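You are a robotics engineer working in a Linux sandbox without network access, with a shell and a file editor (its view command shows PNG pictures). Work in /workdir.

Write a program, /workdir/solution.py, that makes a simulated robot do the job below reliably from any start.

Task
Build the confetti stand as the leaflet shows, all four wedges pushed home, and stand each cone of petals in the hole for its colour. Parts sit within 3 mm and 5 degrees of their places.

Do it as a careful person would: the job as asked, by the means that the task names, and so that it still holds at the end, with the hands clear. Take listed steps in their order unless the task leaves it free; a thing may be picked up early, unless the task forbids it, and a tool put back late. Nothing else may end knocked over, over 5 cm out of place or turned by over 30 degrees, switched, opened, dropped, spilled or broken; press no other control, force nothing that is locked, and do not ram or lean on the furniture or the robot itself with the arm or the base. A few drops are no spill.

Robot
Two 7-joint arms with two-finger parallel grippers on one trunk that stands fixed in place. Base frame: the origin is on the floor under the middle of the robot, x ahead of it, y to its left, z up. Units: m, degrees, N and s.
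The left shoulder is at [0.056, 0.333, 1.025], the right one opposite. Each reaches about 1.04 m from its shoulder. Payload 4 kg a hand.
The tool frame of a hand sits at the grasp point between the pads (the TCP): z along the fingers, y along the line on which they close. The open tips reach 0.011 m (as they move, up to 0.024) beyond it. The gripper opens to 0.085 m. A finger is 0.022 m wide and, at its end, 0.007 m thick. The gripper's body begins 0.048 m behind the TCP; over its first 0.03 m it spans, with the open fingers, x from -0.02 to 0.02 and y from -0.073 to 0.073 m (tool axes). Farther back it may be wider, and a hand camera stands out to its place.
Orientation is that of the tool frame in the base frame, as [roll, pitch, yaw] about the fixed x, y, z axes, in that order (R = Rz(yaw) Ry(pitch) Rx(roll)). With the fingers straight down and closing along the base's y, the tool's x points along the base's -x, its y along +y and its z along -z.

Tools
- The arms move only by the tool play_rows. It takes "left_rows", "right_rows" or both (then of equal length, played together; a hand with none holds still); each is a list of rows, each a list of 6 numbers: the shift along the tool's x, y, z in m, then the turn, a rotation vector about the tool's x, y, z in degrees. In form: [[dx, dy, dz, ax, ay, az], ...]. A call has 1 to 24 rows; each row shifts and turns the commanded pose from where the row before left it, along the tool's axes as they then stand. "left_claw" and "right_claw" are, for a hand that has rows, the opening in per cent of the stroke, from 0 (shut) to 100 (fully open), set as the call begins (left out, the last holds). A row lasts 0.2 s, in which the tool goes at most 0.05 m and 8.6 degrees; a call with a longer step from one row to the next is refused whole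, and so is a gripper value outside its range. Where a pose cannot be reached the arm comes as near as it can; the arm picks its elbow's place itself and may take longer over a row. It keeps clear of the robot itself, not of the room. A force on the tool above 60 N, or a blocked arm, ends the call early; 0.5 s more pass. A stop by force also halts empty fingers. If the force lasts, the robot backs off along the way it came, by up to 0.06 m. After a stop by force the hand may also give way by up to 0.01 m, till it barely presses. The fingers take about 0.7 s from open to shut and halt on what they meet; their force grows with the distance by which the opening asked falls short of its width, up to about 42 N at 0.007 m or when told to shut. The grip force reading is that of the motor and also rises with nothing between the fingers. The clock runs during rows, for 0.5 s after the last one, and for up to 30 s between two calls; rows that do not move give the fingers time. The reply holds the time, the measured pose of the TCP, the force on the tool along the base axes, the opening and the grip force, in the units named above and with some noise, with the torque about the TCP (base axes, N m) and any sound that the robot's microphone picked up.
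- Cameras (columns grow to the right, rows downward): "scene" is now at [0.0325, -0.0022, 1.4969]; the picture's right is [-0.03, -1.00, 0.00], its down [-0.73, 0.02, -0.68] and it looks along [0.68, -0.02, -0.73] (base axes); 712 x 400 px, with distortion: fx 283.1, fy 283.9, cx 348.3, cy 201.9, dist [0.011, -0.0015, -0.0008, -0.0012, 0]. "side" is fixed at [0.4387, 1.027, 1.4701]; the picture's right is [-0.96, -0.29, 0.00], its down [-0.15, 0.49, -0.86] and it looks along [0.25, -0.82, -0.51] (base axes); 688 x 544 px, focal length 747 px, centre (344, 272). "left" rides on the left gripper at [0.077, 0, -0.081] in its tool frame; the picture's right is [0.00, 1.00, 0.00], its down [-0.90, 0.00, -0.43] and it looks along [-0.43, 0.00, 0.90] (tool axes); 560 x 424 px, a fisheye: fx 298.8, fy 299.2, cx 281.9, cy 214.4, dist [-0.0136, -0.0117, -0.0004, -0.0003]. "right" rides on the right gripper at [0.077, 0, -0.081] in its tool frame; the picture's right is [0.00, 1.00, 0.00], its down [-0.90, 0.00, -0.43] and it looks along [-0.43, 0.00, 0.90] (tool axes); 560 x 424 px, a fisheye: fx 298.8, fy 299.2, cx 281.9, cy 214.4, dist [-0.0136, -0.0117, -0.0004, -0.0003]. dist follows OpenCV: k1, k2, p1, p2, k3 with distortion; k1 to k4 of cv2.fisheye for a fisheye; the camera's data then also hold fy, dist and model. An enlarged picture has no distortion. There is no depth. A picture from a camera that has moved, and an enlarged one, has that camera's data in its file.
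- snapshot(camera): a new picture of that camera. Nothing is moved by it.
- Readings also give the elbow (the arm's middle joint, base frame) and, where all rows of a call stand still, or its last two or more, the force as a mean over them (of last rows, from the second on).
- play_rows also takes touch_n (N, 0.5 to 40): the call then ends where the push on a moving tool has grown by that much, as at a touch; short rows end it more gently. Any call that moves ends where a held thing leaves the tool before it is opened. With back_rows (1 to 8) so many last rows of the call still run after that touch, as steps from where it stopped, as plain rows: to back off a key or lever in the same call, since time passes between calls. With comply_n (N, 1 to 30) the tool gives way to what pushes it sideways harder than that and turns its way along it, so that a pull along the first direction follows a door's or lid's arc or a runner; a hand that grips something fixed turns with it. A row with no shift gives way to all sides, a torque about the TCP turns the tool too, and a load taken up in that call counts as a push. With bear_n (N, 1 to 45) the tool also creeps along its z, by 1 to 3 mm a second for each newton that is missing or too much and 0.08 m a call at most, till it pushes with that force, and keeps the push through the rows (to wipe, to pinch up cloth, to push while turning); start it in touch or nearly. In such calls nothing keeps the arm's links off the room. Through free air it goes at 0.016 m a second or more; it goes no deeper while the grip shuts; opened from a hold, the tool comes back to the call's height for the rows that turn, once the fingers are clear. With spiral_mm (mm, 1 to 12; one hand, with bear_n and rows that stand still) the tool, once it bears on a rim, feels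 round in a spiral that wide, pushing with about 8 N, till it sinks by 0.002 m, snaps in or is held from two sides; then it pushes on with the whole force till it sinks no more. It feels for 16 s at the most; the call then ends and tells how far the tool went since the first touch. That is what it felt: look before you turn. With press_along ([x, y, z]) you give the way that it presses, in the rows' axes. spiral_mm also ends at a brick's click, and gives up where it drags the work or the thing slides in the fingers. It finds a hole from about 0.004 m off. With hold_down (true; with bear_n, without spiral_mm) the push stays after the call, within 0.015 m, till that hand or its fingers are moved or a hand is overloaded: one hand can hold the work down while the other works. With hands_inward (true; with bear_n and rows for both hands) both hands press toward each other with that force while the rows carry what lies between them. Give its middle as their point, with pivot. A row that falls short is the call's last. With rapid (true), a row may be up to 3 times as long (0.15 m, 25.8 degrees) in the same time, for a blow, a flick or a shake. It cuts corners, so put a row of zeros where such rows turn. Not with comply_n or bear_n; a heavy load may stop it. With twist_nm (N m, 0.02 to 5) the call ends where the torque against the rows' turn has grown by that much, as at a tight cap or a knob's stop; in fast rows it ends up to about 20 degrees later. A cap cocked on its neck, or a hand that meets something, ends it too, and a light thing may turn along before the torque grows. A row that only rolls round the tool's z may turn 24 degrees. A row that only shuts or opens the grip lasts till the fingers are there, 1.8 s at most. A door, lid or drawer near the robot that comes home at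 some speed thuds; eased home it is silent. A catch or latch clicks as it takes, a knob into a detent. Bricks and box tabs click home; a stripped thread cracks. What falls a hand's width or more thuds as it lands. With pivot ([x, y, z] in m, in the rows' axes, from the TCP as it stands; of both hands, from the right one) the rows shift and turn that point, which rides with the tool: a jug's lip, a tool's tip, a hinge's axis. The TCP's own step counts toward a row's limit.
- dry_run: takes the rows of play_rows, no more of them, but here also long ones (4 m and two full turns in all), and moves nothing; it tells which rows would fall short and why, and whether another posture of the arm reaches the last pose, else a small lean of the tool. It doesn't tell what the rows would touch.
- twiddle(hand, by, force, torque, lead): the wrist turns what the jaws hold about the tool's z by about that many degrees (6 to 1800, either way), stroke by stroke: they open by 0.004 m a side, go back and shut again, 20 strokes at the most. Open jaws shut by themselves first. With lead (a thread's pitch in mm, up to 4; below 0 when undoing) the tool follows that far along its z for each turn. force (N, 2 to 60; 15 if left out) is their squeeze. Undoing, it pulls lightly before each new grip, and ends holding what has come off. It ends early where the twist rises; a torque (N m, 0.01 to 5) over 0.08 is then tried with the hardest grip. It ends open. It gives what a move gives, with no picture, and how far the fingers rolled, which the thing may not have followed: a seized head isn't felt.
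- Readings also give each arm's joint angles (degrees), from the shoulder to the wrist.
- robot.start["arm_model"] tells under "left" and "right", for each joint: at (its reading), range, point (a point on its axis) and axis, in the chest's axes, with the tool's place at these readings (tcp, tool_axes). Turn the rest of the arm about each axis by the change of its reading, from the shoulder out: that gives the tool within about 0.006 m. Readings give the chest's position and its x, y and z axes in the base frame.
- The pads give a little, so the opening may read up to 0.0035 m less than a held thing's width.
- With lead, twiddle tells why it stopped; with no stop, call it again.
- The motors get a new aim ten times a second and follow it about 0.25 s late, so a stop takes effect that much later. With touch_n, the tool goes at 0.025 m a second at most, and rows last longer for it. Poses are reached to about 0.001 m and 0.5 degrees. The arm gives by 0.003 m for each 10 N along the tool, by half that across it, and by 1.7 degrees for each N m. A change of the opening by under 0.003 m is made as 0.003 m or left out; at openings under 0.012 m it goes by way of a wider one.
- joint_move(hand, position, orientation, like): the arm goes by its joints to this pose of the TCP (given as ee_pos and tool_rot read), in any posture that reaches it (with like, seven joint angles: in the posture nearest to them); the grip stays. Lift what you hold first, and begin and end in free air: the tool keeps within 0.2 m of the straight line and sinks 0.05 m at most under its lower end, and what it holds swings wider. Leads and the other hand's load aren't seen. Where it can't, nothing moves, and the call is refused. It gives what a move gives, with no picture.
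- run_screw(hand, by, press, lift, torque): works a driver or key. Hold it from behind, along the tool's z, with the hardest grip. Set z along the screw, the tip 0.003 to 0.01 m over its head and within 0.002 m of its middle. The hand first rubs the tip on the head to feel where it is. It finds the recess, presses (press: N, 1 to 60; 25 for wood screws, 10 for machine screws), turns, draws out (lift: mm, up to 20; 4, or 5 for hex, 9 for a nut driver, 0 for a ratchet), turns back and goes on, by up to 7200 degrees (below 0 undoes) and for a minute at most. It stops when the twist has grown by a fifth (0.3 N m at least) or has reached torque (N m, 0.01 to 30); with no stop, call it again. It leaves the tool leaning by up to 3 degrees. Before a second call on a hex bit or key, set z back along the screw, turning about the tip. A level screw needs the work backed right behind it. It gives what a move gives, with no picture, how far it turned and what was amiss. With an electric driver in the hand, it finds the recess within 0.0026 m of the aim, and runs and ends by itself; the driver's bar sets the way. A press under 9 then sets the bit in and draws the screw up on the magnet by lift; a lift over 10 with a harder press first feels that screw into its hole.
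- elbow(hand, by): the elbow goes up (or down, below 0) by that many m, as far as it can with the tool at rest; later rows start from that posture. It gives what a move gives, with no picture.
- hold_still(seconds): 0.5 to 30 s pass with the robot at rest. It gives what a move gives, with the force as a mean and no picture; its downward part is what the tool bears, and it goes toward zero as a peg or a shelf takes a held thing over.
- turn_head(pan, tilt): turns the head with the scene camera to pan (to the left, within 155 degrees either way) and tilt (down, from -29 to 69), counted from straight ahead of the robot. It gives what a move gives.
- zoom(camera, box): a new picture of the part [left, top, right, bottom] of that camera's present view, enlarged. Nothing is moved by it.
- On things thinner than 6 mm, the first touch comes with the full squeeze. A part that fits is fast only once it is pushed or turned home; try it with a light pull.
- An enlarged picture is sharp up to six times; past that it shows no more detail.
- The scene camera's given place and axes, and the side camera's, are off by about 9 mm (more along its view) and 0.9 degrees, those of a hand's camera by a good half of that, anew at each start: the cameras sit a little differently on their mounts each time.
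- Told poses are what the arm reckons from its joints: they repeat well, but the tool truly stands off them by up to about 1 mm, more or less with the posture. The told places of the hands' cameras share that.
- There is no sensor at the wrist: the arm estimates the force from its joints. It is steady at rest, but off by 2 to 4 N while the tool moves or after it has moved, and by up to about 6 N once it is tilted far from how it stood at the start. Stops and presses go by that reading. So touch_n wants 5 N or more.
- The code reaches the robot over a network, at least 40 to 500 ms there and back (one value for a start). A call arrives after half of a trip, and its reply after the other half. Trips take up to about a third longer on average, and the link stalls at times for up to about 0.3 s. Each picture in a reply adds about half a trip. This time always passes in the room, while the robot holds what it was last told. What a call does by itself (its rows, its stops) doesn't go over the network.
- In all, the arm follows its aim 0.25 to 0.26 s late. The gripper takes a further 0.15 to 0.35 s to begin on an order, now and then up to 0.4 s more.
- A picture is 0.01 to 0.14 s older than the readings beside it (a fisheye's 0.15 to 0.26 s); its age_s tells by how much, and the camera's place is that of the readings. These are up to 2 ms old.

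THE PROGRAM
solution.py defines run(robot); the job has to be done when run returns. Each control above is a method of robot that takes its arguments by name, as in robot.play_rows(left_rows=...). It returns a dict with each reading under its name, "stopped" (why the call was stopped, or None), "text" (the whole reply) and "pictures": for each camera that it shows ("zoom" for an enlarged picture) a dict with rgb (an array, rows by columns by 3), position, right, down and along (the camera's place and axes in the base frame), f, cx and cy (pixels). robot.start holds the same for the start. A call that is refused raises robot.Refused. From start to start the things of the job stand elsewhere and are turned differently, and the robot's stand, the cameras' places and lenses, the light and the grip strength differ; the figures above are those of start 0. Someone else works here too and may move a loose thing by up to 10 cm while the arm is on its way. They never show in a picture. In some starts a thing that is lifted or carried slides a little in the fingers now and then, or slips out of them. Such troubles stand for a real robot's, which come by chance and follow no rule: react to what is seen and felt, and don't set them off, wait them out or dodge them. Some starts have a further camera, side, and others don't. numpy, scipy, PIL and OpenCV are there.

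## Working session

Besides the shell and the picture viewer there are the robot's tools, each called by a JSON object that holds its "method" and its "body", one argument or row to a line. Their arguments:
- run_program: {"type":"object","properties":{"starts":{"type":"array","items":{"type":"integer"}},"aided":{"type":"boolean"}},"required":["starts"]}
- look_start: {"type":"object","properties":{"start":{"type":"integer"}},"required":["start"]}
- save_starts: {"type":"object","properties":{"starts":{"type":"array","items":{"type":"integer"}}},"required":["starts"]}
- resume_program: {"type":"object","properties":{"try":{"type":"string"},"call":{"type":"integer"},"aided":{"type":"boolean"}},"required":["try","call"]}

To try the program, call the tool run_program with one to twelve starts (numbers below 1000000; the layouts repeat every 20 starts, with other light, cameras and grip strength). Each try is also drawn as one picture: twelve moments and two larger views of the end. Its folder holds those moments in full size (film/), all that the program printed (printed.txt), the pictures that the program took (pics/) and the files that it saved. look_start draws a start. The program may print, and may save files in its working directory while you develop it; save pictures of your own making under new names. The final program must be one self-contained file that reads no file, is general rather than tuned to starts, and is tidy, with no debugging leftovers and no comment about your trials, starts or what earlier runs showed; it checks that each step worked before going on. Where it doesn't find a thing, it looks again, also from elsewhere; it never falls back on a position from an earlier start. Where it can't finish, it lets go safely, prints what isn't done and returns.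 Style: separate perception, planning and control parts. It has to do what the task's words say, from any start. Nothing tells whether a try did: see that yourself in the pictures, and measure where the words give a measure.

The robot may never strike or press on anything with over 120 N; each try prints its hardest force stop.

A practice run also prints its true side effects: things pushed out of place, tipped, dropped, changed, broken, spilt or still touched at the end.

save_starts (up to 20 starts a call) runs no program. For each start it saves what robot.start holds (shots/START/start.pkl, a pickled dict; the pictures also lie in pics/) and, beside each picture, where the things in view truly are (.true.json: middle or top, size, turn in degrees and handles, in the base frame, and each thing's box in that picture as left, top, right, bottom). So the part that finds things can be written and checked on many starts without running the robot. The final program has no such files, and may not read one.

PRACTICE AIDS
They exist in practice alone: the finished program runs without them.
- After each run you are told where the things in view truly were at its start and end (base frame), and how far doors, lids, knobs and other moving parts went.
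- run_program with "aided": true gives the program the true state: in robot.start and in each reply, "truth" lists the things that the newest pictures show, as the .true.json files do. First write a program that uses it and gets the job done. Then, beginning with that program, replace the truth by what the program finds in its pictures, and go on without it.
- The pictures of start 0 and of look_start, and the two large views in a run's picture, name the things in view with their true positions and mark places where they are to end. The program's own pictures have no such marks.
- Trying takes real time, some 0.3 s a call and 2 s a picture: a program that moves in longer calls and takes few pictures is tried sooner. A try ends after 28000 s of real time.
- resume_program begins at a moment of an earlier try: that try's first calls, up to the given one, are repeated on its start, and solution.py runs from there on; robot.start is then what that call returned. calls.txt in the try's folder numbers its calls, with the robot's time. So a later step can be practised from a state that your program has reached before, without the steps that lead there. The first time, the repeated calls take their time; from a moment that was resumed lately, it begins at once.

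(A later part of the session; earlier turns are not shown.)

```bash
cd /workdir/dev; cat p4_control.py p5_bench.py
```

```text
# ======================================================================================
# Control
# ======================================================================================

STROKE = 0.085
LOAD_LEFT = "the held thing left"


class Mishap(Exception):
    """A step did not go as planned."""


class Arm:
    """One arm's latest readings, and what it holds."""

    def __init__(self, name, start):
        self.name, self.chain = name, Chain(start, name)
        self.offset = np.eye(4)                      # from the told pose to the one that the pictures show
        self.held, self.way, self.grip = None, None, None   # a thing, the Grip that took it, its pose in the tool frame
        self.read(start)
        self.aim = self.told

    def read(self, reply):
        reading = {key[len(self.name) + 1:]: value for key, value in reply.items() if key.startswith(self.name)}
        self.told = pose(Rotation.from_euler("xyz", reading["tool_rot"], degrees=True).as_matrix(), reading["ee_pos"])
        self.q, self.gap = np.radians(reading["joint angles"]), reading["finger_gap"]
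        self.force = np.array(reading["ft_force"])
        self.set_offset(self.offset)

    def set_offset(self, offset):
        self.offset, self.T = offset, offset @ self.told
        if self.held is not None:
            self.held.T = self.T @ self.grip

    def hold(self, thing, way):
        self.held, self.way, self.grip = thing, way, inverse(self.T) @ thing.T

    def let_go(self):
        self.held, self.way, self.grip = None, None, None

    def miss_load(self):
        """Gives up what the hand held for lost, somewhere between here and where it came from."""
        thing, self.aim = self.held, self.told
        thing.lost_at, thing.T = thing.middle, thing.origin
        self.let_go()
        raise Mishap(f"the {thing.name} slipped out of the fingers")

    def spheres(self):
        return np.vstack([placed(self.T, hand_spheres(self.gap)), self.chain.spheres(self.q)])


class Machine:
    """Moves the arms and takes pictures."""

    def __init__(self, robot, things):
        self.robot = robot
        self.left, self.right = self.arms = [Arm(name, robot.start) for name in ("left", "right")]
        self.planner = Planner(self.arms, things)
        self.lenses = {name: robot.start["pictures"][name] for name in ("scene", "left", "right")}
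        self.mounts = {name: np.eye(4) for name in self.lenses}

    def _read(self, reply):
        for arm in self.arms:
            arm.read(reply)
        for arm in self.arms:
            told = f"({arm.name} hand): {LOAD_LEFT}" in (reply["stopped"] or "")
            if arm.held is not None and (told or arm.gap < 0.0015):
                arm.miss_load()
        return reply["stopped"]

    def play(self, arm, poses, rest=0, opening=None, **options):
        """Plays one row for each pose, then some that stand still. Returns why it was stopped, or None."""
        aims = [arm.aim] + [inverse(arm.offset) @ T for T in poses]
        aims += aims[-1:] * rest
        steps = [inverse(a) @ b for a, b in zip(aims, aims[1:])]
        rows = [[*step[:3, 3].tolist(), *np.degrees(rotvec(step[:3, :3])).tolist()] for step in steps]
        if opening is not None:
            options[arm.name + "_claw"] = float(np.clip(100 * opening / STROKE, 0, 100))
        stopped = None
        for part in np.array_split(rows, -(-len(rows) // 24)):
            stopped = stopped or self._read(self.robot.play_rows(**{arm.name + "_rows": part.tolist()}, **options))
        if stopped and LOAD_LEFT in stopped and poses:      # an empty hand: what it touched has fallen away
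            arm.aim = arm.told
            passed = np.argmin([apart(arm.T, T)[0] + 0.005 * apart(arm.T, T)[1] for T in poses])
            return self.play(arm, stride(arm.T, poses[passed], 0.02) + list(poses[passed + 1:]), rest, opening, **options)
        distance, angle = apart(aims[-1], arm.told)
        arm.aim = arm.told if stopped or distance > 0.9 * MM or angle > 0.45 else aims[-1]
        return stopped

    def line(self, arm, goal, step=0.02, **options):
        """A straight move that may be stopped."""
        return self.play(arm, stride(arm.offset @ arm.aim, goal, step, min(7.0, 300 * step)), **options)

    def go(self, arm, goal, step=0.02, **options):
        """A straight move that has to arrive."""
        self._arrive(arm, goal, self.line(arm, goal, step, **options))

    def feel(self, arm, goal, step, force=10):
        """A straight move that ends early where the tool is stopped twice in the same place. Returns whether it was."""
        for _ in range(4):
            before = arm.T
            if not self.line(arm, goal, step, rest=1, touch_n=force):
                return False
            if apart(before, arm.T)[0] < 1.5 * MM:
                break
        return True

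    def _arrive(self, arm, goal, stopped):
        def short(distance, angle):
            return apart(arm.T, goal)[0] > distance or apart(arm.T, goal)[1] > angle

        if not stopped and short(3 * MM, 1.5) and not short(0.04, 20):
            stopped = self.line(arm, goal, 0.01, rest=2)
        if stopped or short(5 * MM, 2.5):
            raise Mishap(f"the {arm.name} arm did not get there: {stopped or 'it fell short'}")

    def reach(self, arm, goal, rest=0, opening=None):
        """Goes to the goal through free air. Returns False, without moving, if there is no way."""
        poses = self.planner.route(arm, goal, 0.044 if arm.held is None else 0.032, opening or arm.gap)
        if poses is not None:
            far = apart(arm.T, goal)[0] > 0.15
            self._arrive(arm, goal, self.play(arm, poses, rest, opening))
            if far:
                arm.set_offset(np.eye(4))
        return poses is not None

    def travel(self, arm, goal, rest=0, opening=None):
        """Goes to the goal through free air, with the other arm sent home if it is in the way."""
        if self.reach(arm, goal, rest, opening):
            return
        other = self.planner.other(arm)
        if other.held is not None or self.at_home(other) or not self.reach(other, HOME[other.name]) \
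                or not self.reach(arm, goal, rest, opening):
            raise Mishap(f"no free way for the {arm.name} arm")

    def at_home(self, arm):
        distance, angle = apart(arm.T, HOME[arm.name])
        return distance < 0.01 and angle < 5

    def withdraw(self, arm):
        """Takes an empty hand back along its fingers, out of whatever it was doing."""
        if not self.at_home(arm):
            if arm.gap < 0.004:
                self.fingers(arm, 0.014)
            if self.planner.room(arm, [arm.T], [arm.q], arm.gap)[0] < 0.03:
                self.line(arm, arm.T @ shift(z=-0.06), 0.015)

    def stand_by(self, arm):
        """Takes a hand with its load toward its home without turning it, as far as there is a way."""
        for share in (0.8, 0.5):
            if self.reach(arm, pose(arm.T[:3, :3], blend(arm.T, HOME[arm.name], share)[:3, 3])):
                return

    def home(self, arm):
        """Parks the arm, and brings its joints back to their usual posture if they have drifted."""
        goal = HOME[arm.name]
        if not self.at_home(arm):
            self.travel(arm, goal)
        usual = arm.chain.posture(goal)
        if np.abs(arm.q - usual).max() > np.radians(25):
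            try:
                self._read(self.robot.joint_move(
                    hand=arm.name, position=goal[:3, 3].tolist(), like=np.degrees(usual).tolist(),
                    orientation=Rotation.from_matrix(goal[:3, :3]).as_euler("xyz", degrees=True).tolist()))
                arm.aim = arm.told
            except self.robot.Refused:
                pass

    def unwind(self, arm):
        """Lifts the hand and rolls its last joint to the middle of its range."""
        self.go(arm, shift(z=max(0, HOME[arm.name][2, 3] - arm.T[2, 3])) @ arm.T, 0.04)
        axis = arm.chain.forward(arm.q)[2][6]
        roll = -np.degrees(arm.q[6]) * np.sign(axis @ arm.T[:3, 2])
        start = arm.offset @ arm.aim
        self.play(arm, [start @ pose(rot_z(angle)) for angle in np.linspace(0, roll, 11)[1:]])

    def fingers(self, arm, opening):
        return self.play(arm, [], rest=1, opening=opening)

    def face(self, pan, tilt):
        self._read(self.robot.turn_head(pan=pan, tilt=tilt))
        self.lenses["scene"] = self.robot.snapshot(camera="scene")["pictures"]["scene"]

    def eye(self, camera):
        """The pose of a camera."""
        if camera == "scene":
            return camera_pose(self.lenses["scene"]) @ self.mounts[camera]
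        return getattr(self, camera).told @ HAND_CAMERA @ self.mounts[camera]

    def zoom(self, camera, points, margin=0.01):
        """An enlarged view of the points, or None if the camera doesn't have them in sight."""
        lens = self.lenses[camera]
        size = np.array(lens["rgb"].shape[1::-1])
        local = apply(inverse(self.eye(camera)), np.reshape(points, (-1, 3)))
        off_axis = np.arctan2(np.linalg.norm(local[:, :2], axis=1), local[:, 2])
        spread = off_axis if lens.get("model") == "fisheye" else np.tan(np.minimum(off_axis, 1.3))
        pixels = lens["f"] * spread[:, None] * unit(local[:, :2]) + (lens["cx"], lens["cy"])
        slack = lens["f"] * margin / np.linalg.norm(local, axis=1).mean()
        low, high = np.maximum(pixels.min(0) - slack, 0), np.minimum(pixels.max(0) + slack, size)
        if np.any(high - low < 4):
            return None
        half = np.minimum(np.maximum((high - low) / 2, size / 14), size / 2)
        middle = np.clip((low + high) / 2, half, size - half)
        reply = self.robot.zoom(camera=camera, box=np.r_[np.ceil(middle - half), np.floor(middle + half)].tolist())
        offset = np.eye(4) if camera == "scene" else getattr(self, camera).offset
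        return View(camera, reply["pictures"]["zoom"], offset, self.mounts[camera],
                    np.vstack([arm.spheres() for arm in self.arms]))


# ======================================================================================
# Keeping track of the things
# ======================================================================================

SLIDING_IN_HAND = (4, 0.5, 4, 0.7, 4, 0.7)           # spreads for Freedom
ARM_ADRIFT = (1.2, 1.2, 1.2, 0.1, 0.1, 0.1)
FIRM_IN_HAND = (0.3, 0.15, 0.3, 0.15, 0.3, 0.15)
IN_PLACE = (0.5, 0.4, 0.2, 0.25, 0.1, 0.2)
NEAR, WIDE, DRIFTED = (2, 1.3, 0.8), (5, 3, 1.5, 0.8), (1.5, 0.8)   # how far (mm) the rounds of a fit look for edges
SEEN = 0.45                                          # the share of its edges by which a thing counts as seen


def around(point, half):
    return np.asarray(point) + half * np.vstack([np.eye(3), -np.eye(3)])


def surroundings(things, margin):
    """Points that span the things with a level margin."""
    corners = np.vstack([thing.corners for thing in things])
    return np.vstack([corners + (x, y, 0) for x in (-margin, margin) for y in (-margin, margin)])


class Bench:
    """Where the things are, in groups that stand together, and the looks that keep this up to date."""

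    def __init__(self, robot):
        self.things, self.groups = [], []
        self.machine = Machine(robot, self.things)

    def add(self, group):
        self.things += group
        self.groups.append(group)
        return group

    def named(self, name):
        return [thing for thing in self.things if thing.name == name]

    def group_of(self, thing):
        return next(group for group in self.groups if thing in group)

    def regroup(self, thing, carrier=None):
        """From now on the thing stands with the carrier, or alone."""
        self.group_of(thing).remove(thing)
        self.groups[:] = [group for group in self.groups if group]
        if carrier is None:
            self.groups.append([thing])
        else:
            self.group_of(carrier).append(thing)

    def others(self, things):
        return [thing for thing in self.things if thing not in things and not thing.lost]

    def present(self, thing):
        """The thing's group without those that are lost."""
        return [other for other in self.group_of(thing) if not other.lost]

    def views(self, cameras, *regions):
        views = [self.machine.zoom(camera, region) for camera in cameras for region in regions]
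        return [view for view in views if view is not None]

    def hover(self, target, distance, downs=(80, 65, 50)):
        """Brings the camera of a free hand to where it sees the target. Returns a list with that camera, or without."""
        machine = self.machine
        for arm in machine.arms[::1 if target[1] > 0 else -1]:
            choices = [(heading, down, distance) for down in downs for heading in (0, -35, 35, -70, 70)]
            T = None if arm.held else machine.planner.viewpoint(arm, target, choices)
            if T is not None and machine.reach(arm, T, rest=3):
                return [arm.name]
        return []

    def find_kit(self, turn):
        """Finds the carriers with their parts, if turned by less than turn, and calibrates the cameras on two of them."""
        machine, table = self.machine, self.machine.zoom("scene", TABLE_AREA)
        groups = {}
        for name, (shape, height, heading, parts) in KIT.items():
            level = flat(0, 0, TABLE + height, heading)
            group = [Thing(name, shape, level)] + [Thing(part, form, level @ place) for part, form, place in parts]
            if locate([table], group, TABLE_SPOTS, 0.16, turn, 0.008, spread=(20, 20, 8, 0.8, 0.8, 5)) < 0.3:
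                raise Mishap(f"the {name} is not to be seen")
            T = group[0].T
            move_all(group, flat(T[0, 3], T[1, 3], level[2, 3], yaw_of(T)) @ inverse(T))
            groups[name] = group
        self.things.clear()
        self.groups.clear()
        for group in groups.values():
            self.add(group)

        pair = [groups["carrier"], groups["base"]]
        region = np.vstack([thing.corners for group in pair for thing in group])
        views = [machine.zoom("scene", region)]
        for arm, sign in ((machine.right, 1), (machine.left, -1)):
            for heading, down in ((70, 62), (30, 88), (-15, 72)):
                if any(machine.reach(arm, looking(region.mean(0), sign * heading, down, distance), rest=3)
                       for distance in (0.36, 0.40, 0.44)):
                    views += self.views([arm.name], region)
            machine.home(arm)
        mounts, share = calibrate(views, pair, self.things)
        if share < 0.6 or min(sum(view.camera == arm.name for view in views) for arm in machine.arms) < 2:
            raise Mishap("the cameras' pictures don't agree")
        machine.mounts.update(mounts)
        for group in self.groups:
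            if group not in pair and not self.refind(group, 0.09, 25):
                raise Mishap(f"the {group[0].name} is not where it was")

    def find_wedges(self, count):
        """Finds the wedges that lie on the table; those that don't show count as lost."""
        spots = wedge_spots(self.machine.zoom("scene", TABLE_AREA), self.things)[:count + 4]
        for _ in range(count):
            wedge = Thing("wedge", WEDGE, shift(z=TABLE))
            wedge.lost_at = np.array([0.6, -0.28, TABLE])
            while spots and wedge.lost:
                spot = spots.pop(0)
                if locate(self.views(["scene"], around(spot, 0.03)), [wedge], [spot], 0.012, 180, 0.002,
                          self.others([])) > 0.7:
                    wedge.lost_at = None
            self.add([wedge])

    def refind(self, group, span, turn, cameras=("scene",)):
        """Looks for a group of things near where it was, and returns whether it is seen."""
        known, before = [thing for thing in group if not thing.lost], [thing.T for thing in group]
        views = self.views(cameras, surroundings(known, span))
        staying = overall(adjust(views, known, [sliding(known, ON_TABLE)], self.others(known), NEAR)), known[0].T
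        for view in views:
            view.explain(self.others(group))
        tolerance = np.clip(known[0].shape.radius / 15, 0.0025, 0.006)
        moved = locate(views, known, [known[0].middle], span, turn, tolerance, self.others(known)) - 0.02, known[0].T
        share, T = max(staying, moved, key=lambda fit: fit[0])
        move = T @ inverse(before[group.index(known[0])]) if share > SEEN else np.eye(4)
        for thing, frame in zip(group, before):
            thing.T = move @ frame
        return share > SEEN

    def review(self):
        """Looks over all that no hand holds, follows what has been moved, and seeks what is lost."""
        for group in self.groups:
            first = group[0]
            if first.name not in RESTS and not self.refind(group, 0.12, 45) and len(group) > 1:
                self.refind(group, 0.12, 45, ["scene", *self.hover(first.middle, 0.4)])
        lost = [thing for thing in self.things if thing.lost]
        for thing in lost:
            self.retrace(thing)
        held = [arm.held for arm in self.machine.arms]
        for group in [group for group in self.groups if group[0].name != "base" and group[0] not in held + lost]:
            parts = [thing for thing in group if thing.name in RESTS and thing not in lost]
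            views = self.views(["scene"], surroundings(group, 0.02)) if parts else []
            for part, (share, count) in adjust(views, parts, [sliding(parts or group, ON_TABLE)], self.others([]), NEAR).items():
                part.lost_at = part.middle if count > 60 and share < SEEN else None
        for thing in [thing for thing in self.things if thing.lost and thing not in lost]:
            self.retrace(thing)

    def retrace(self, thing):
        """Looks for a lost thing near where it was last, and then near where it was taken from."""
        before = thing.T
        for thing.T in [before] + [thing.origin] * (thing.origin is not None and thing.origin is not before):
            if self.seek_wedge(thing) if thing.name == "wedge" else self.seek(thing):
                thing.lost_at = None
                if misplacement(thing, before).max() > 3 * MM:
                    self.regroup(thing)
                return
        thing.T = before

    def seek(self, thing):
        """Looks for a plate or a cone in all the ways it may have come to lie, from the head and from above."""
        scenery, radius, standing = self.others([thing]), thing.shape.radius, thing.T
        way = thing.lost_at - thing.middle
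        spot = thing.middle + way * min(0.5, 0.06 / (np.linalg.norm(way[:2]) + MM))
        region = around(spot, radius + 0.12)
        region[:, 2] = np.clip(region[:, 2], TABLE, TABLE + 0.2)
        views = self.views(["scene"], region)
        cameras = self.hover(np.r_[spot[:2], TABLE + 0.04], 0.42)
        views += self.views(cameras, region)
        for view in views:
            view.explain(scenery, thing.paint)
        tolerance = min(0.006, radius / 18)
        if locate_fallen(views, thing, [standing], thing.middle, 0.02, 10, tolerance / 2, scenery, ANYHOW) < 0.65:
            lying = [flat(0, 0, TABLE + rise, yaw_of(standing)) @ thing.shape.resting(up)
                     for up in RESTS[thing.name] for rise in (0.002, 0.016)]
            if locate_fallen(views, thing, [standing, *lying], spot, 0.14, 180, tolerance, scenery, ANYHOW) < 0.5:
                return False
        views = self.views(["scene", *cameras], surroundings([thing], 0.01))
        adjust(views, [thing], [sliding([thing], ANYHOW)], scenery, NEAR)
        if misplacement(thing, thing.laid).max() < 3.5 * MM:
            thing.T = thing.laid
        return thing.name != "sign" or face_sign(views[::-1], thing, scenery)

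    def seek_wedge(self, wedge):
        """Looks for a wedge by its colour, from the head and then from above, and checks how it lies from close by."""
        scenery, last = self.others([wedge]), wedge.T

        def lying(views, spot):
            starts = [shift(z=spot[2] - 0.007) @ WEDGE.resting(up) for up in RESTS["wedge"]]
            return locate_fallen(views, wedge, [*starts, last], spot, 0.012, 180, 0.002, scenery, ON_TABLE)

        for place in [None, wedge.lost_at[:2], *TABLE_SPOTS]:
            cameras = ["scene"] if place is None else self.hover(np.r_[place, TABLE], 0.4)
            for view in self.views(cameras, TABLE_AREA if place is None else around(np.r_[place, TABLE], 0.22)):
                for spot in wedge_spots(view, scenery)[:4]:
                    region = around(spot, 0.03)
                    views = self.views(["scene"], region)
                    views += self.views(self.hover(spot, 0.22), region)
                    share, level = lying(views, spot), wedge.T
                    askew = overall(adjust(views, [wedge], [sliding([wedge], ANYHOW)], scenery, WIDE))
                    if askew < share + 0.08:
                        wedge.T = level
                    if max(share, askew) > 0.55:
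                        return True
        return False

    def measure(self, views, things, hand=None, free=(), slid=False):
        """Fits the things to the views, and with them where each hand truly is and how it holds its part.

        Free things may have left their group a little; with slid, a held part may be anywhere on the pads.
        As the edges of thin plates are easily mistaken for each other, the best of several fits is kept.
        """
        arms = [arm for arm in self.machine.arms
                if arm is hand or arm.held in things or any(view.camera == arm.name for view in views)]
        tools = {arm: Thing("tool", None, arm.T) for arm in arms}
        held = {arm.held: arm for arm in arms if arm.held in things}
        groups = [group for group in self.groups if group[0] not in held and any(thing in things for thing in group)]
        expected = {item: item.T for item in [*views, *self.things, *tools.values()]}
        fits = []

        def put(poses):
            for item, T in poses.items():
                item.T = T

        def fit(reaches, apiece=False):
            freedoms = [Freedom([thing], (2, 2, 2, 1, 1, 1)) for thing in free]
            for arm, tool in tools.items():
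                load = [arm.held] if arm.held in held else []
                freedoms.append(Freedom(load, SLIDING_IN_HAND if slid else FIRM_IN_HAND, tool))
                freedoms.append(Freedom([tool, *load, *(view for view in views if view.camera == arm.name)], ARM_ADRIFT, tool))
                freedoms[-1].moved = inverse(arm.told) @ tool.T
            for group in groups:
                freedoms.append(sliding(group, (4, 4, 0.1, 0, 0, 2 if len(group) > 1 else 5)))
                freedoms += [Freedom([thing], IN_PLACE) for thing in group[1:] if thing in things]
            if apiece:
                matches = [match for view in views for body in bodies for match in matches_alone(
                    view, body, self.others([]), 0 if body[0] in held and held[body[0]].name == view.camera else 0.008)]
                adjust(views, things, freedoms, [], (10, 5, 2.5, 1.2), matches or [])
            support = adjust(views, things, freedoms, self.others([]), reaches)
            score = sum(count * (share - 0.4) for share, count in support.values())
            fits.append((score - 10 * len(fits), support, {item: item.T for item in expected}))
            fits.sort(key=lambda entry: -entry[0])

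        bodies = [[part] for part in held] + [[thing for thing in group if thing in things] for group in groups]
        for start in ((NEAR,), (WIDE,), (DRIFTED, True)):
            put(expected)
            fit(*start)
        for part, arm in held.items() if slid else ():
            put(expected)
            own = [view for view in views if view.camera == arm.name] or views
            pads, span = arm.T @ pose(rot_x(90)), min(0.02, part.shape.radius / 3)
            move_all([part], search(views, [part], pads, span, 20, 0.002, self.others([part]))[0][1])
            fit(DRIFTED, True)
        put(fits[0][2])
        for arm, tool in tools.items():
            if arm.held in held:
                arm.grip = inverse(tool.T) @ arm.held.T
            arm.set_offset(tool.T @ inverse(arm.told))
        return fits[0][1]
```

```bash
cd /workdir/dev; cat p6_job.py
```

```text
# ======================================================================================
# Handling parts
# ======================================================================================

ENDS = {"left": 1, "right": -1}


def lose(thing, how):
    thing.lost_at = thing.middle
    return Mishap(f"the {thing.name} {how}")


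class Hands:
    """Takes, passes, steers and puts down parts, each checked by sight and touch."""

    def __init__(self, bench):
        self.bench, self.machine, self.planner = bench, bench.machine, bench.machine.planner

    def holder(self):
        return next((arm for arm in self.machine.arms if arm.held is not None), None)

    def watch(self, arm, target):
        """Brings the other hand's camera to where it sees the target from the side; returns the cameras to use."""
        other = self.planner.other(arm)
        sign = -ENDS[other.name]
        choices = [(sign * heading, down, distance, sign * roll) for distance in (0.26, 0.34, 0.42)
                   for down in (30, 45, 60) for heading in (80, 60, 95) for roll in (45, 20)]
        T = self.planner.viewpoint(other, target, choices, [self.machine.eye("scene")[:3, 3]])
        if T is not None and self.machine.reach(other, T, rest=2):
            return ["scene", arm.name, other.name]
        self.machine.home(other)
        return ["scene", arm.name]

    def take(self, arm, part, grip, lift=0.032):
        bench, machine = self.bench, self.machine
        machine.home(self.planner.other(arm))
        machine.travel(arm, grip.at(part.T, 1), rest=3, opening=grip.opening)
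        region = np.vstack([part.corners, around(part.middle, 0.025)])
        if bench.measure(bench.views(["scene", arm.name], region), bench.present(part), arm)[part][0] < SEEN:
            raise lose(part, "is not where it was")
        machine.go(arm, grip.at(part.T, 0.6))
        try:
            self.close_on(arm, part, grip)
        except Mishap:
            part.lost_at = part.middle
            raise
        bench.regroup(part)
        part.origin = part.T
        machine.go(arm, shift(z=lift) @ arm.T, 0.008)

    def close_on(self, arm, part, grip):
        machine = self.machine
        machine.feel(arm, grip.at(part.T), 0.005)
        if apart(arm.T, grip.at(part.T))[0] > 0.003:
            raise Mishap(f"the fingers met something on the way to the {part.name}")
        machine.fingers(arm, grip.squeeze)
        if abs(arm.gap - grip.width) > (0.0035 if grip.squeeze == 0 else 0.002):
            machine.fingers(arm, grip.opening)
            raise Mishap(f"the fingers did not close on the {part.name}")
        part.T = shift(*arm.T[:3, 1] * (arm.T[:3, 1] @ (arm.T - grip.at(part.T))[:3, 3])) @ part.T
        arm.hold(part, grip)

    def release(self, arm, opening=None):
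        part, grip = arm.held, arm.way
        arm.let_go()
        self.machine.fingers(arm, opening or grip.opening)
        self.machine.go(arm, shift(*part.T[:3, :3] @ grip.way_out) @ arm.T, 0.012)

    def check_load(self, arm, views, things=(), slid=True):
        """Measures how the arm holds its part, and where the things are that the part is to meet."""
        part = arm.held
        support = self.bench.measure(views, [part, *things], slid=slid)
        share = support.pop(part)[0]
        if part.name == "cone" and share < 0.6:      # its grip is too light to tell by
            arm.miss_load()
        if share < SEEN:
            raise Mishap(f"the {part.name} is not in the hand as it was")
        if things and overall(support) < SEEN:
            raise Mishap("the stand is not where it was")

    def fetch(self, parts, uses, seat, spares=(), lift=0.032):
        """Gets one of the parts into a hand with one of the uses (arm, grip), if need be by way of the other hand."""
        if self.holder() is None:
            choice = self.planner.pick(parts, uses, seat) or self.planner.pick_to_pass(parts, uses, spares)
            if choice is None:
                if parts and spares:
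                    self.pull_clear(parts[0], spares)
                raise Mishap("the hands can't get at the part" if parts else "the part is not to be seen")
            arm, grip, part, part.T = choice
            self.take(arm, part, grip, lift)
        arm = self.holder()
        if spares and (arm, arm.way) not in uses:
            self.hand_over(arm, uses)
        return self.holder()

    def pull_clear(self, part, spares):
        """Drags a plate that the fingers can't get round to a freer place. It has to be looked for afresh then."""
        machine, clearing = self.machine, self.planner.clearing(part, spares)
        part.lost_at = part.middle
        if clearing is None:
            return
        arm, start, end = clearing
        machine.home(self.planner.other(arm))
        machine.travel(arm, shift(z=0.04) @ start, opening=PULLING_GAP)
        machine.feel(arm, shift(z=0.002) @ start, 0.005)
        down = (-start[2, :3]).tolist()
        machine.play(arm, [], rest=6, bear_n=10, press_along=down)
        machine.line(arm, end @ inverse(start) @ arm.T, 0.006, bear_n=10, press_along=down)
        part.T = end @ inverse(start) @ part.laid
        part.lost_at = part.middle
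        machine.go(arm, shift(z=0.05) @ arm.T)

    def hand_over(self, giver, uses):
        bench, machine, part, taker = self.bench, self.machine, giver.held, self.planner.other(giver)
        machine.home(taker)
        for taking, turn, meeting in itertools.islice(self.planner.meetings(giver, giver.way, part, uses), 6):
            if machine.reach(giver, meeting @ inverse(giver.grip @ turn), rest=2):
                break
        else:
            raise Mishap(f"the hands can't meet over the {part.name}")
        part.T = part.T @ turn
        giver.hold(part, giver.way.turned(inverse(turn)))
        self.check_load(giver, bench.views(["scene", giver.name], surroundings([part], 0.02)))
        machine.go(giver, meeting @ inverse(giver.grip))
        machine.travel(taker, taking.at(part.T, 1), rest=3, opening=taking.opening)
        self.check_load(giver, bench.views(["scene", "left", "right"], part.corners))
        machine.go(taker, taking.at(part.T, 0.6))
        self.close_on(taker, part, taking)
        self.release(giver)
        machine.home(giver)

    def line_up(self, arm, goal, cameras, spots, size, things, tolerance):
        """Steers the held part to goal() by sight till it is within the tolerance (mm) along each axis.

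        The cameras look at the spots of the part, both where they are and where they are to be.
        """
        part = arm.held
        for attempt in range(5):
            regions = [np.vstack([around(apply(T, spot), size) for T in (part.T, goal())]) for spot in spots]
            self.check_load(arm, self.bench.views(cameras, *regions), things, slid=attempt == 0)
            if np.all(misplacement(part, goal()) < np.array(tolerance) * MM):
                return
            self.machine.go(arm, goal() @ inverse(arm.grip), 0.006, rest=2)

    def lower(self, arm, seat, stand):
        """Lowers the held plate into its seat and lets go. Returns the cameras that see it there.

        A plate that has gone in some way is never pulled back, as it might take the stand with it.
        """
        machine, part = self.machine, arm.held
        handling = HANDLING[part.name]

        def over(height, aside=0.0):
            return shift(z=handling.depth + height) @ seat() @ shift(y=aside)

        machine.travel(arm, over(0.032) @ inverse(arm.grip), rest=2)
        cameras = self.watch(arm, apply(over(0.008), handling.joints[0 if arm.name == "left" else -1]))
        for aside in (0, 0.7 * MM, -0.7 * MM):
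            self.line_up(arm, lambda: over(0.004), cameras, handling.joints, 0.045, stand, handling.tolerance)
            machine.go(arm, over(0.002, aside) @ inverse(arm.grip), 0.003)
            machine.feel(arm, over(-handling.depth + handling.short, aside) @ inverse(arm.grip), 0.003)
            if part.T[2, 3] - seat()[2, 3] < 0.45 * handling.depth:
                self.release(arm)
                return cameras
            machine.go(arm, shift(z=over(0.010)[2, 3] - part.T[2, 3]) @ arm.T, 0.005, rest=2)
        raise Mishap(f"the {part.name} did not go in")

    def set_down(self, arm, spot):
        """Lays the held part down at that pose."""
        part = arm.held
        self.machine.travel(arm, shift(z=0.1 if part.name == "cone" else 0.025) @ spot @ inverse(arm.grip))
        self.machine.feel(arm, shift(z=0.0015) @ spot @ inverse(arm.grip), 0.004, 8)
        self.release(arm)
        part.T = spot

    def put_back(self, arm):
        """Lays the held part where it came from; where the hand can't, it lowers it till it rests on something."""
        part, carrier = arm.held, self.bench.named("carrier")[0]
        if self.planner.fit(arm, arm.way, part, part.origin) > -MM:
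            return self.set_down(arm, part.origin)
        self.machine.reach(arm, shift(*(carrier.middle - part.middle)[:2]) @ arm.T)
        self.machine.feel(arm, shift(z=TABLE - part.corners[:, 2].min()) @ arm.T, 0.005, 8)
        self.release(arm)
        part.lost_at = part.middle

    def wedge_for(self, arm, grip, wedges):
        """One of the wedges that the arm can take with that grip. If there is none, one is laid out for it."""
        def handy(part, T, up):
            if up == UPRIGHT:
                return self.planner.fit(arm, grip, part, T)
            return max(self.planner.fit(self.machine.right, tipper, part, T) for tipper in wedge_grips_to_tip(up)[1])

        for _ in range(5):
            wedges = sorted((part for part in wedges if part.up in RESTS["wedge"]),
                            key=lambda part: RESTS["wedge"].index(part.up))
            eases = [handy(part, part.T, UPRIGHT) if part.up == UPRIGHT else -1 for part in wedges]
            if max(eases, default=0) > 1.5 * MM:
                return wedges[np.argmax(eases)]
            move = next(filter(None, (self._wedge_move(part, wedges, handy) for part in wedges)), None)
            if move is None:
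                break
            mover, part, taking, putting, spot = move
            self.take(mover, part, taking)
            mover.way = putting
            self.set_down(mover, spot)
        raise Mishap("the hands can't get at a wedge" if wedges else "no wedge is to be seen")

    def _wedge_move(self, part, wedges, handy):
        """An arm, grips and a spot on the empty carrier that leave the wedge nearer to upright, or handier."""
        planner, carrier = self.planner, self.bench.named("carrier")[0]
        others = [wedge.middle for wedge in wedges if wedge is not part]
        spots = [carrier.T @ shift(0.015, y, 0.006) for y in (-0.02, 0.05, -0.07)]
        spot = next((T for T in spots if all(np.linalg.norm(T[:3, 3] - other) > 0.06 for other in others)), spots[0])
        ways = [wedge_grips_to_tip(part.up)] * (part.up != UPRIGHT) + [(part.up, list(wedge_grips_from_above(part.up)))]
        for up, grips in ways:
            lying = [spot @ pose(rot_z(yaw)) @ WEDGE.resting(up) for yaw in range(0, 360, 30)]
            lying = [(ease, T) for T in lying if (ease := handy(part, T, up)) > 0]
            for arm in self.machine.arms[::-1]:
                moves = []
                for grip in grips:
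                    if (taking := planner.fit(arm, grip, part, part.T)) > 0:
                        putting = grip.leaving(35 * np.array(up))
                        moves += [(taking + ease + laying, (arm, part, grip, putting, T)) for ease, T in lying
                                  if (laying := planner.fit(arm, putting, part, shift(z=0.003) @ T)) > 0]
                if moves:
                    return max(moves, key=lambda move: move[0])[1]
        return None


# ======================================================================================
# The job
# ======================================================================================

class Job:
    """The steps of the leaflet, one after the other."""
    ATTEMPTS = 7
    STEPS = {"finding the kit": ("survey",),
             **{f"the {end} side": ("side", end) for end in ENDS},
             "the front rail": ("rail",),
             **{f"the {tier} shelf": ("shelf", tier) for tier in ("upper", "lower")},
             **{f"the {tier} {end} wedge": ("wedge", tier, end)
                for end in ("right", "left") for tier in ("upper", "lower")},
             "the sign": ("sign",),
             **{f"cone {k + 1} from the right on the {tier} shelf": ("cone", tier, y)
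                for tier in ("upper", "lower") for k, y in enumerate(HOLES[::-1])}}

    def __init__(self, robot):
        self.bench = Bench(robot)
        self.hands, self.machine, self.planner = Hands(self.bench), self.bench.machine, self.bench.machine.planner
        self.troubles = (Mishap, robot.Refused)
        self.pattern = {}                            # the colour for each hole
        self.done = {}                               # for each step that is done, its part
        self.attempt = 0

    def run(self):
        for _ in range(2):
            if not all(self.step(title) for title in self.missing()) or self.inspect():
                break
        self.finish()
        print("Not done: " + ", ".join(self.missing()) if self.missing() else "The stand is built and filled.")

    def missing(self):
        return [title for title, step in self.STEPS.items() if step not in self.done]

    def step(self, title):
        """Tries a step till it is done, with a fresh look after each mishap. Returns whether it is."""
        step = self.STEPS[title]
        for self.attempt in range(self.ATTEMPTS):
            try:
                if self.attempt:
                    self.recover()
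                self.done[step] = getattr(self, step[0])(*step[1:])
                return True
            except self.troubles as trouble:
                print(f"{title}: {trouble}")
        return False

    def recover(self):
        machine, holder = self.machine, self.hands.holder()
        free = [arm for arm in machine.arms if arm is not holder]
        for arm in free:
            machine.withdraw(arm)
        for arm in free:
            machine.home(arm)
        if holder is not None and holder.held.name in ("wedge", "cone"):
            self.hands.put_back(holder)
            machine.home(holder)
        elif holder is not None:
            machine.stand_by(holder)
        if ("survey",) in self.done:
            self.bench.review()

    def finish(self):
        """Lets go of what is still held and takes both hands away."""
        for arm in self.machine.arms * 2:
            try:
                if arm.held is not None:
                    self.hands.put_back(arm)
                self.machine.withdraw(arm)
                self.machine.home(arm)
            except self.troubles as trouble:
                print(f"leaving: {trouble}")

    # ---- looking round ----

    def survey(self):
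        """Finds everything and reads the colours. Returns the base."""
        bench, machine = self.bench, self.machine
        bench.add([Thing("unseen", Shape([box((-300, 300), (-600, 600), (0, 220))], spacing=200), shift(0.8, 0, TABLE))])
        for arm in machine.arms:
            if not self.attempt:
                machine.unwind(arm)
        for arm in machine.arms:
            machine.home(arm)
        machine.face(*((0, 43), (3, 47), (-3, 40))[self.attempt % 3])
        bench.find_kit(45 if self.attempt < 3 else 180)
        bench.find_wedges(4)
        sign, leaflet, cones = bench.named("sign")[0], bench.named("leaflet")[0], bench.named("cone")
        face_sign(bench.views(["scene"], sign.corners), sign, bench.others([sign]))

        def read(cameras_for):
            for view in bench.views(cameras_for(leaflet.middle, (35, 50)), leaflet.corners):
                adjust([view], [leaflet], [Freedom([leaflet], (5, 5, 2, 0.3, 0.3, 2))], bench.things)
                self.pattern = read_leaflet(view, leaflet, bench.others([leaflet]))
            for view in bench.views(cameras_for(cones[4].T[:3, 3], (80, 65)), surroundings(cones, 0)):
                read_cones(view, cones)
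            return self.pattern and sorted(self.pattern.values()) == sorted(str(cone.paint) for cone in cones)

        if not read(lambda *_: ["scene"]) and not read(lambda target, downs: bench.hover(target, 0.38, downs)):
            raise Mishap("the cones' colours don't match the leaflet's")
        return bench.named("base")[0]

    def inspect(self):
        """Looks over the finished stand. A cone that is out of its hole is to be done again."""
        try:
            for arm in self.machine.arms:
                self.machine.home(arm)
        except self.troubles:
            return True
        stand = self.stand()
        support = self.bench.measure(self.bench.views(["scene"], surroundings(stand, 0.01)), stand)
        for step, part in list(self.done.items()):
            if step[0] == "cone" and support[part][0] < 0.3 and support[part][1] > 40:
                del self.done[step]
                part.lost_at = part.middle
        return not self.missing()

    def stand(self):
        return self.bench.present(self.done["survey", ])

    def loose(self, name):
        return [thing for thing in self.bench.named(name) if thing not in self.done.values() and not thing.lost]

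    def between_sides(self, x, z):
        """The level pose midway between the same spot (mm) of both sides."""
        left, right = (apply(self.done["side", end].T, np.array([x, 0, z]) * MM) for end in ENDS)
        return flat(*(left + right) / 2, np.degrees(np.arctan2(right[0] - left[0], left[1] - right[1])))

    def settle(self, part, seat, cameras):
        """Checks that a part that has been let go sits in its seat, from now on with the stand. Returns the part."""
        part.T = seat
        self.bench.regroup(part, self.done["survey", ])
        views = self.bench.views(cameras, np.vstack([part.corners, around(part.middle, 0.03)]))
        share = self.bench.measure(views, self.stand(), free=[part])[part][0]
        if part.name == "cone":
            sits = apart(part.T, seat)[0] < 0.0035 and part.T[2, 2] > np.cos(np.radians(4.5))
        else:
            sits = misplacement(part, seat).max() < 0.003
        if share < SEEN or not sits:
            raise lose(part, "does not sit in its place")
        return part

    # ---- the plates ----

    def plate(self, name, seat, order):
        handling = HANDLING[name]
        uses = [(getattr(self.machine, hand), grip) for hand, grip in handling.uses]
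        arm = self.hands.fetch(sorted(self.loose(name), key=order), uses, seat(), handling.spares)
        part, cameras = arm.held, self.hands.lower(arm, seat, self.stand())
        return self.settle(part, seat(), cameras)

    def side(self, end):
        base = self.done["survey", ]
        return self.plate("side", lambda: base.T @ shift(y=ENDS[end] * SPAN * MM), lambda side: -side.middle[1])

    def rail(self):
        return self.plate("rail", lambda: self.between_sides(RAIL_NOTCH[0], RAIL_NOTCH[1] - BOARD_NOTCH_DEPTH), id)

    def shelf(self, tier):
        x, shoulder = TIERS[tier]
        return self.plate("shelf", lambda: shift(z=(SHELF_THICKNESS - TAB_HEIGHT) * MM)
                          @ self.between_sides(x, shoulder + TAB_HEIGHT), lambda shelf: shelf.middle[0])

    def sign(self):
        return self.plate("sign", lambda: self.between_sides(SIGN_NOTCH[0], SIGN_NOTCH[1] - BOARD_NOTCH_DEPTH), id)

    # ---- the wedges ----

    def wedge(self, tier, end):
        arm, side = getattr(self.machine, end), self.done["side", end]
        (x, shoulder), heading = TIERS[tier], 0 if end == "right" else 180

        def seat():
            return side.T @ flat(x * MM, ENDS[end] * 4.5 * MM, (shoulder + SHELF_THICKNESS) * MM, heading)

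        def started(wedge):
            inside = inverse(seat()) @ wedge.T
            return np.all(np.abs(inside[:3, 3] - (0, -0.007, 0)) < (0.003, 0.011, 0.003)) and apart(inside, np.eye(4))[1] < 25

        part = next(filter(started, self.loose("wedge")), None)
        lean = next((lean for lean in (25, 35)
                     if self.planner.fit(arm, wedge_grip(heading, lean), part, shift(z=0.02) @ seat()) > 3 * MM), 45)
        cameras = ["scene", end]
        if part is None:
            grip = wedge_grip(heading, lean)
            part = self.hands.wedge_for(arm, grip, self.loose("wedge"))
            self.hands.take(arm, part, grip)
            cameras = self.start_wedge(arm, seat, [side, self.done["shelf", tier]])
        self.pinch_wedge(arm, part, seat(), wedge_grip(heading, lean, y=-1.4, width=21, opening=58))
        return self.settle(part, seat(), cameras)

    def start_wedge(self, arm, seat, things):
        """Puts the tip of the held wedge into its hole and lets go. Returns the cameras that see it there."""
        hands, machine, part = self.hands, self.machine, arm.held
        machine.travel(arm, seat() @ shift(0, -0.028, 0.014) @ inverse(arm.grip), rest=2)
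        cameras = hands.watch(arm, seat()[:3, 3])
        for _ in range(3):
            hands.line_up(arm, lambda: seat() @ shift(0, -0.021, 0.0015), cameras, [(0, 0.009, 0.004)], 0.032, things,
                          (0.9, 1.5, 1.2))
            machine.feel(arm, seat() @ shift(0, -0.0145, 0.001) @ inverse(arm.grip), 0.002, 8)
            if (inverse(seat()) @ part.T)[1, 3] > -0.0165:
                hands.release(arm, 0.016)
                return cameras
            machine.go(arm, seat() @ shift(0, -0.026, 0.005) @ inverse(arm.grip), 0.004, rest=2)
        raise Mishap("the wedge did not go into its hole")

    def pinch_wedge(self, arm, part, seat, pinch):
        """Pushes a wedge home by closing the fingers on its head and on the far side of the tab."""
        machine = self.machine
        machine.travel(arm, pinch.at(seat, 1), opening=pinch.opening)
        machine.feel(arm, pinch.at(seat), 0.005)
        if apart(arm.T, pinch.at(seat))[0] > 0.003:
            raise lose(part, "is in the way of the fingers")
        for opening in (0.048, 0.040, 0.032, 0.026, 0):
            machine.fingers(arm, opening)
        machine.play(arm, [], rest=3)
        gap = arm.gap
        machine.fingers(arm, max(0.032, gap + 0.008))
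        machine.go(arm, pinch.at(seat, 1), 0.012)
        if abs(gap - pinch.width) > 0.0012:
            raise lose(part, "did not go home")

    # ---- the cones ----

    def cone(self, tier, y):
        machine, arm, shelf = self.machine, self.machine.left, self.done["shelf", tier]

        def seat():
            return shelf.T @ shift(0, y * MM, CONE_PROUD["shelf"] * MM)

        cones = [cone for cone in self.loose("cone") if cone.paint == self.pattern[tier, y]]
        seated = next((cone for cone in cones if apart(cone.T, seat())[0] < 0.004), None)
        if seated is not None:
            return self.settle(seated, seat(), ["scene", *self.bench.hover(seat()[:3, 3], 0.25)])
        uses = []
        for lean in (40, 30, 50, 60):
            grips = [cone_grip(heading, lean) for heading in (-40, -30, -50, -20, -60)]
            eases = np.round([self.planner.ease(arm, [grip.at(seat(), out) for out in (2.2, 1.4, 0.7, 0.3, 0)], 0.047)
                              for grip in grips], 4)
            uses.append((eases.max(), grips[eases.argmax()]))
        uses = [(arm, grip) for ease, grip in sorted(uses, key=lambda use: -use[0]) if ease > -2 * MM]
        part = self.hands.fetch(cones, uses, seat(), lift=0.10).held
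        machine.travel(arm, shift(z=0.10) @ seat() @ inverse(arm.grip), rest=2)
        region = np.vstack([part.corners, around(seat()[:3, 3], 0.04)])
        self.hands.check_load(arm, self.bench.views(["scene", "left"], region), [shelf])
        machine.go(arm, shift(z=0.09) @ seat() @ inverse(arm.grip))
        machine.go(arm, shift(z=0.0025) @ seat() @ inverse(arm.grip), 0.008)
        self.hands.release(arm, 0.047)
        return self.settle(part, seat(), ["scene", "left"])


def run(robot):
    Job(robot).run()
```

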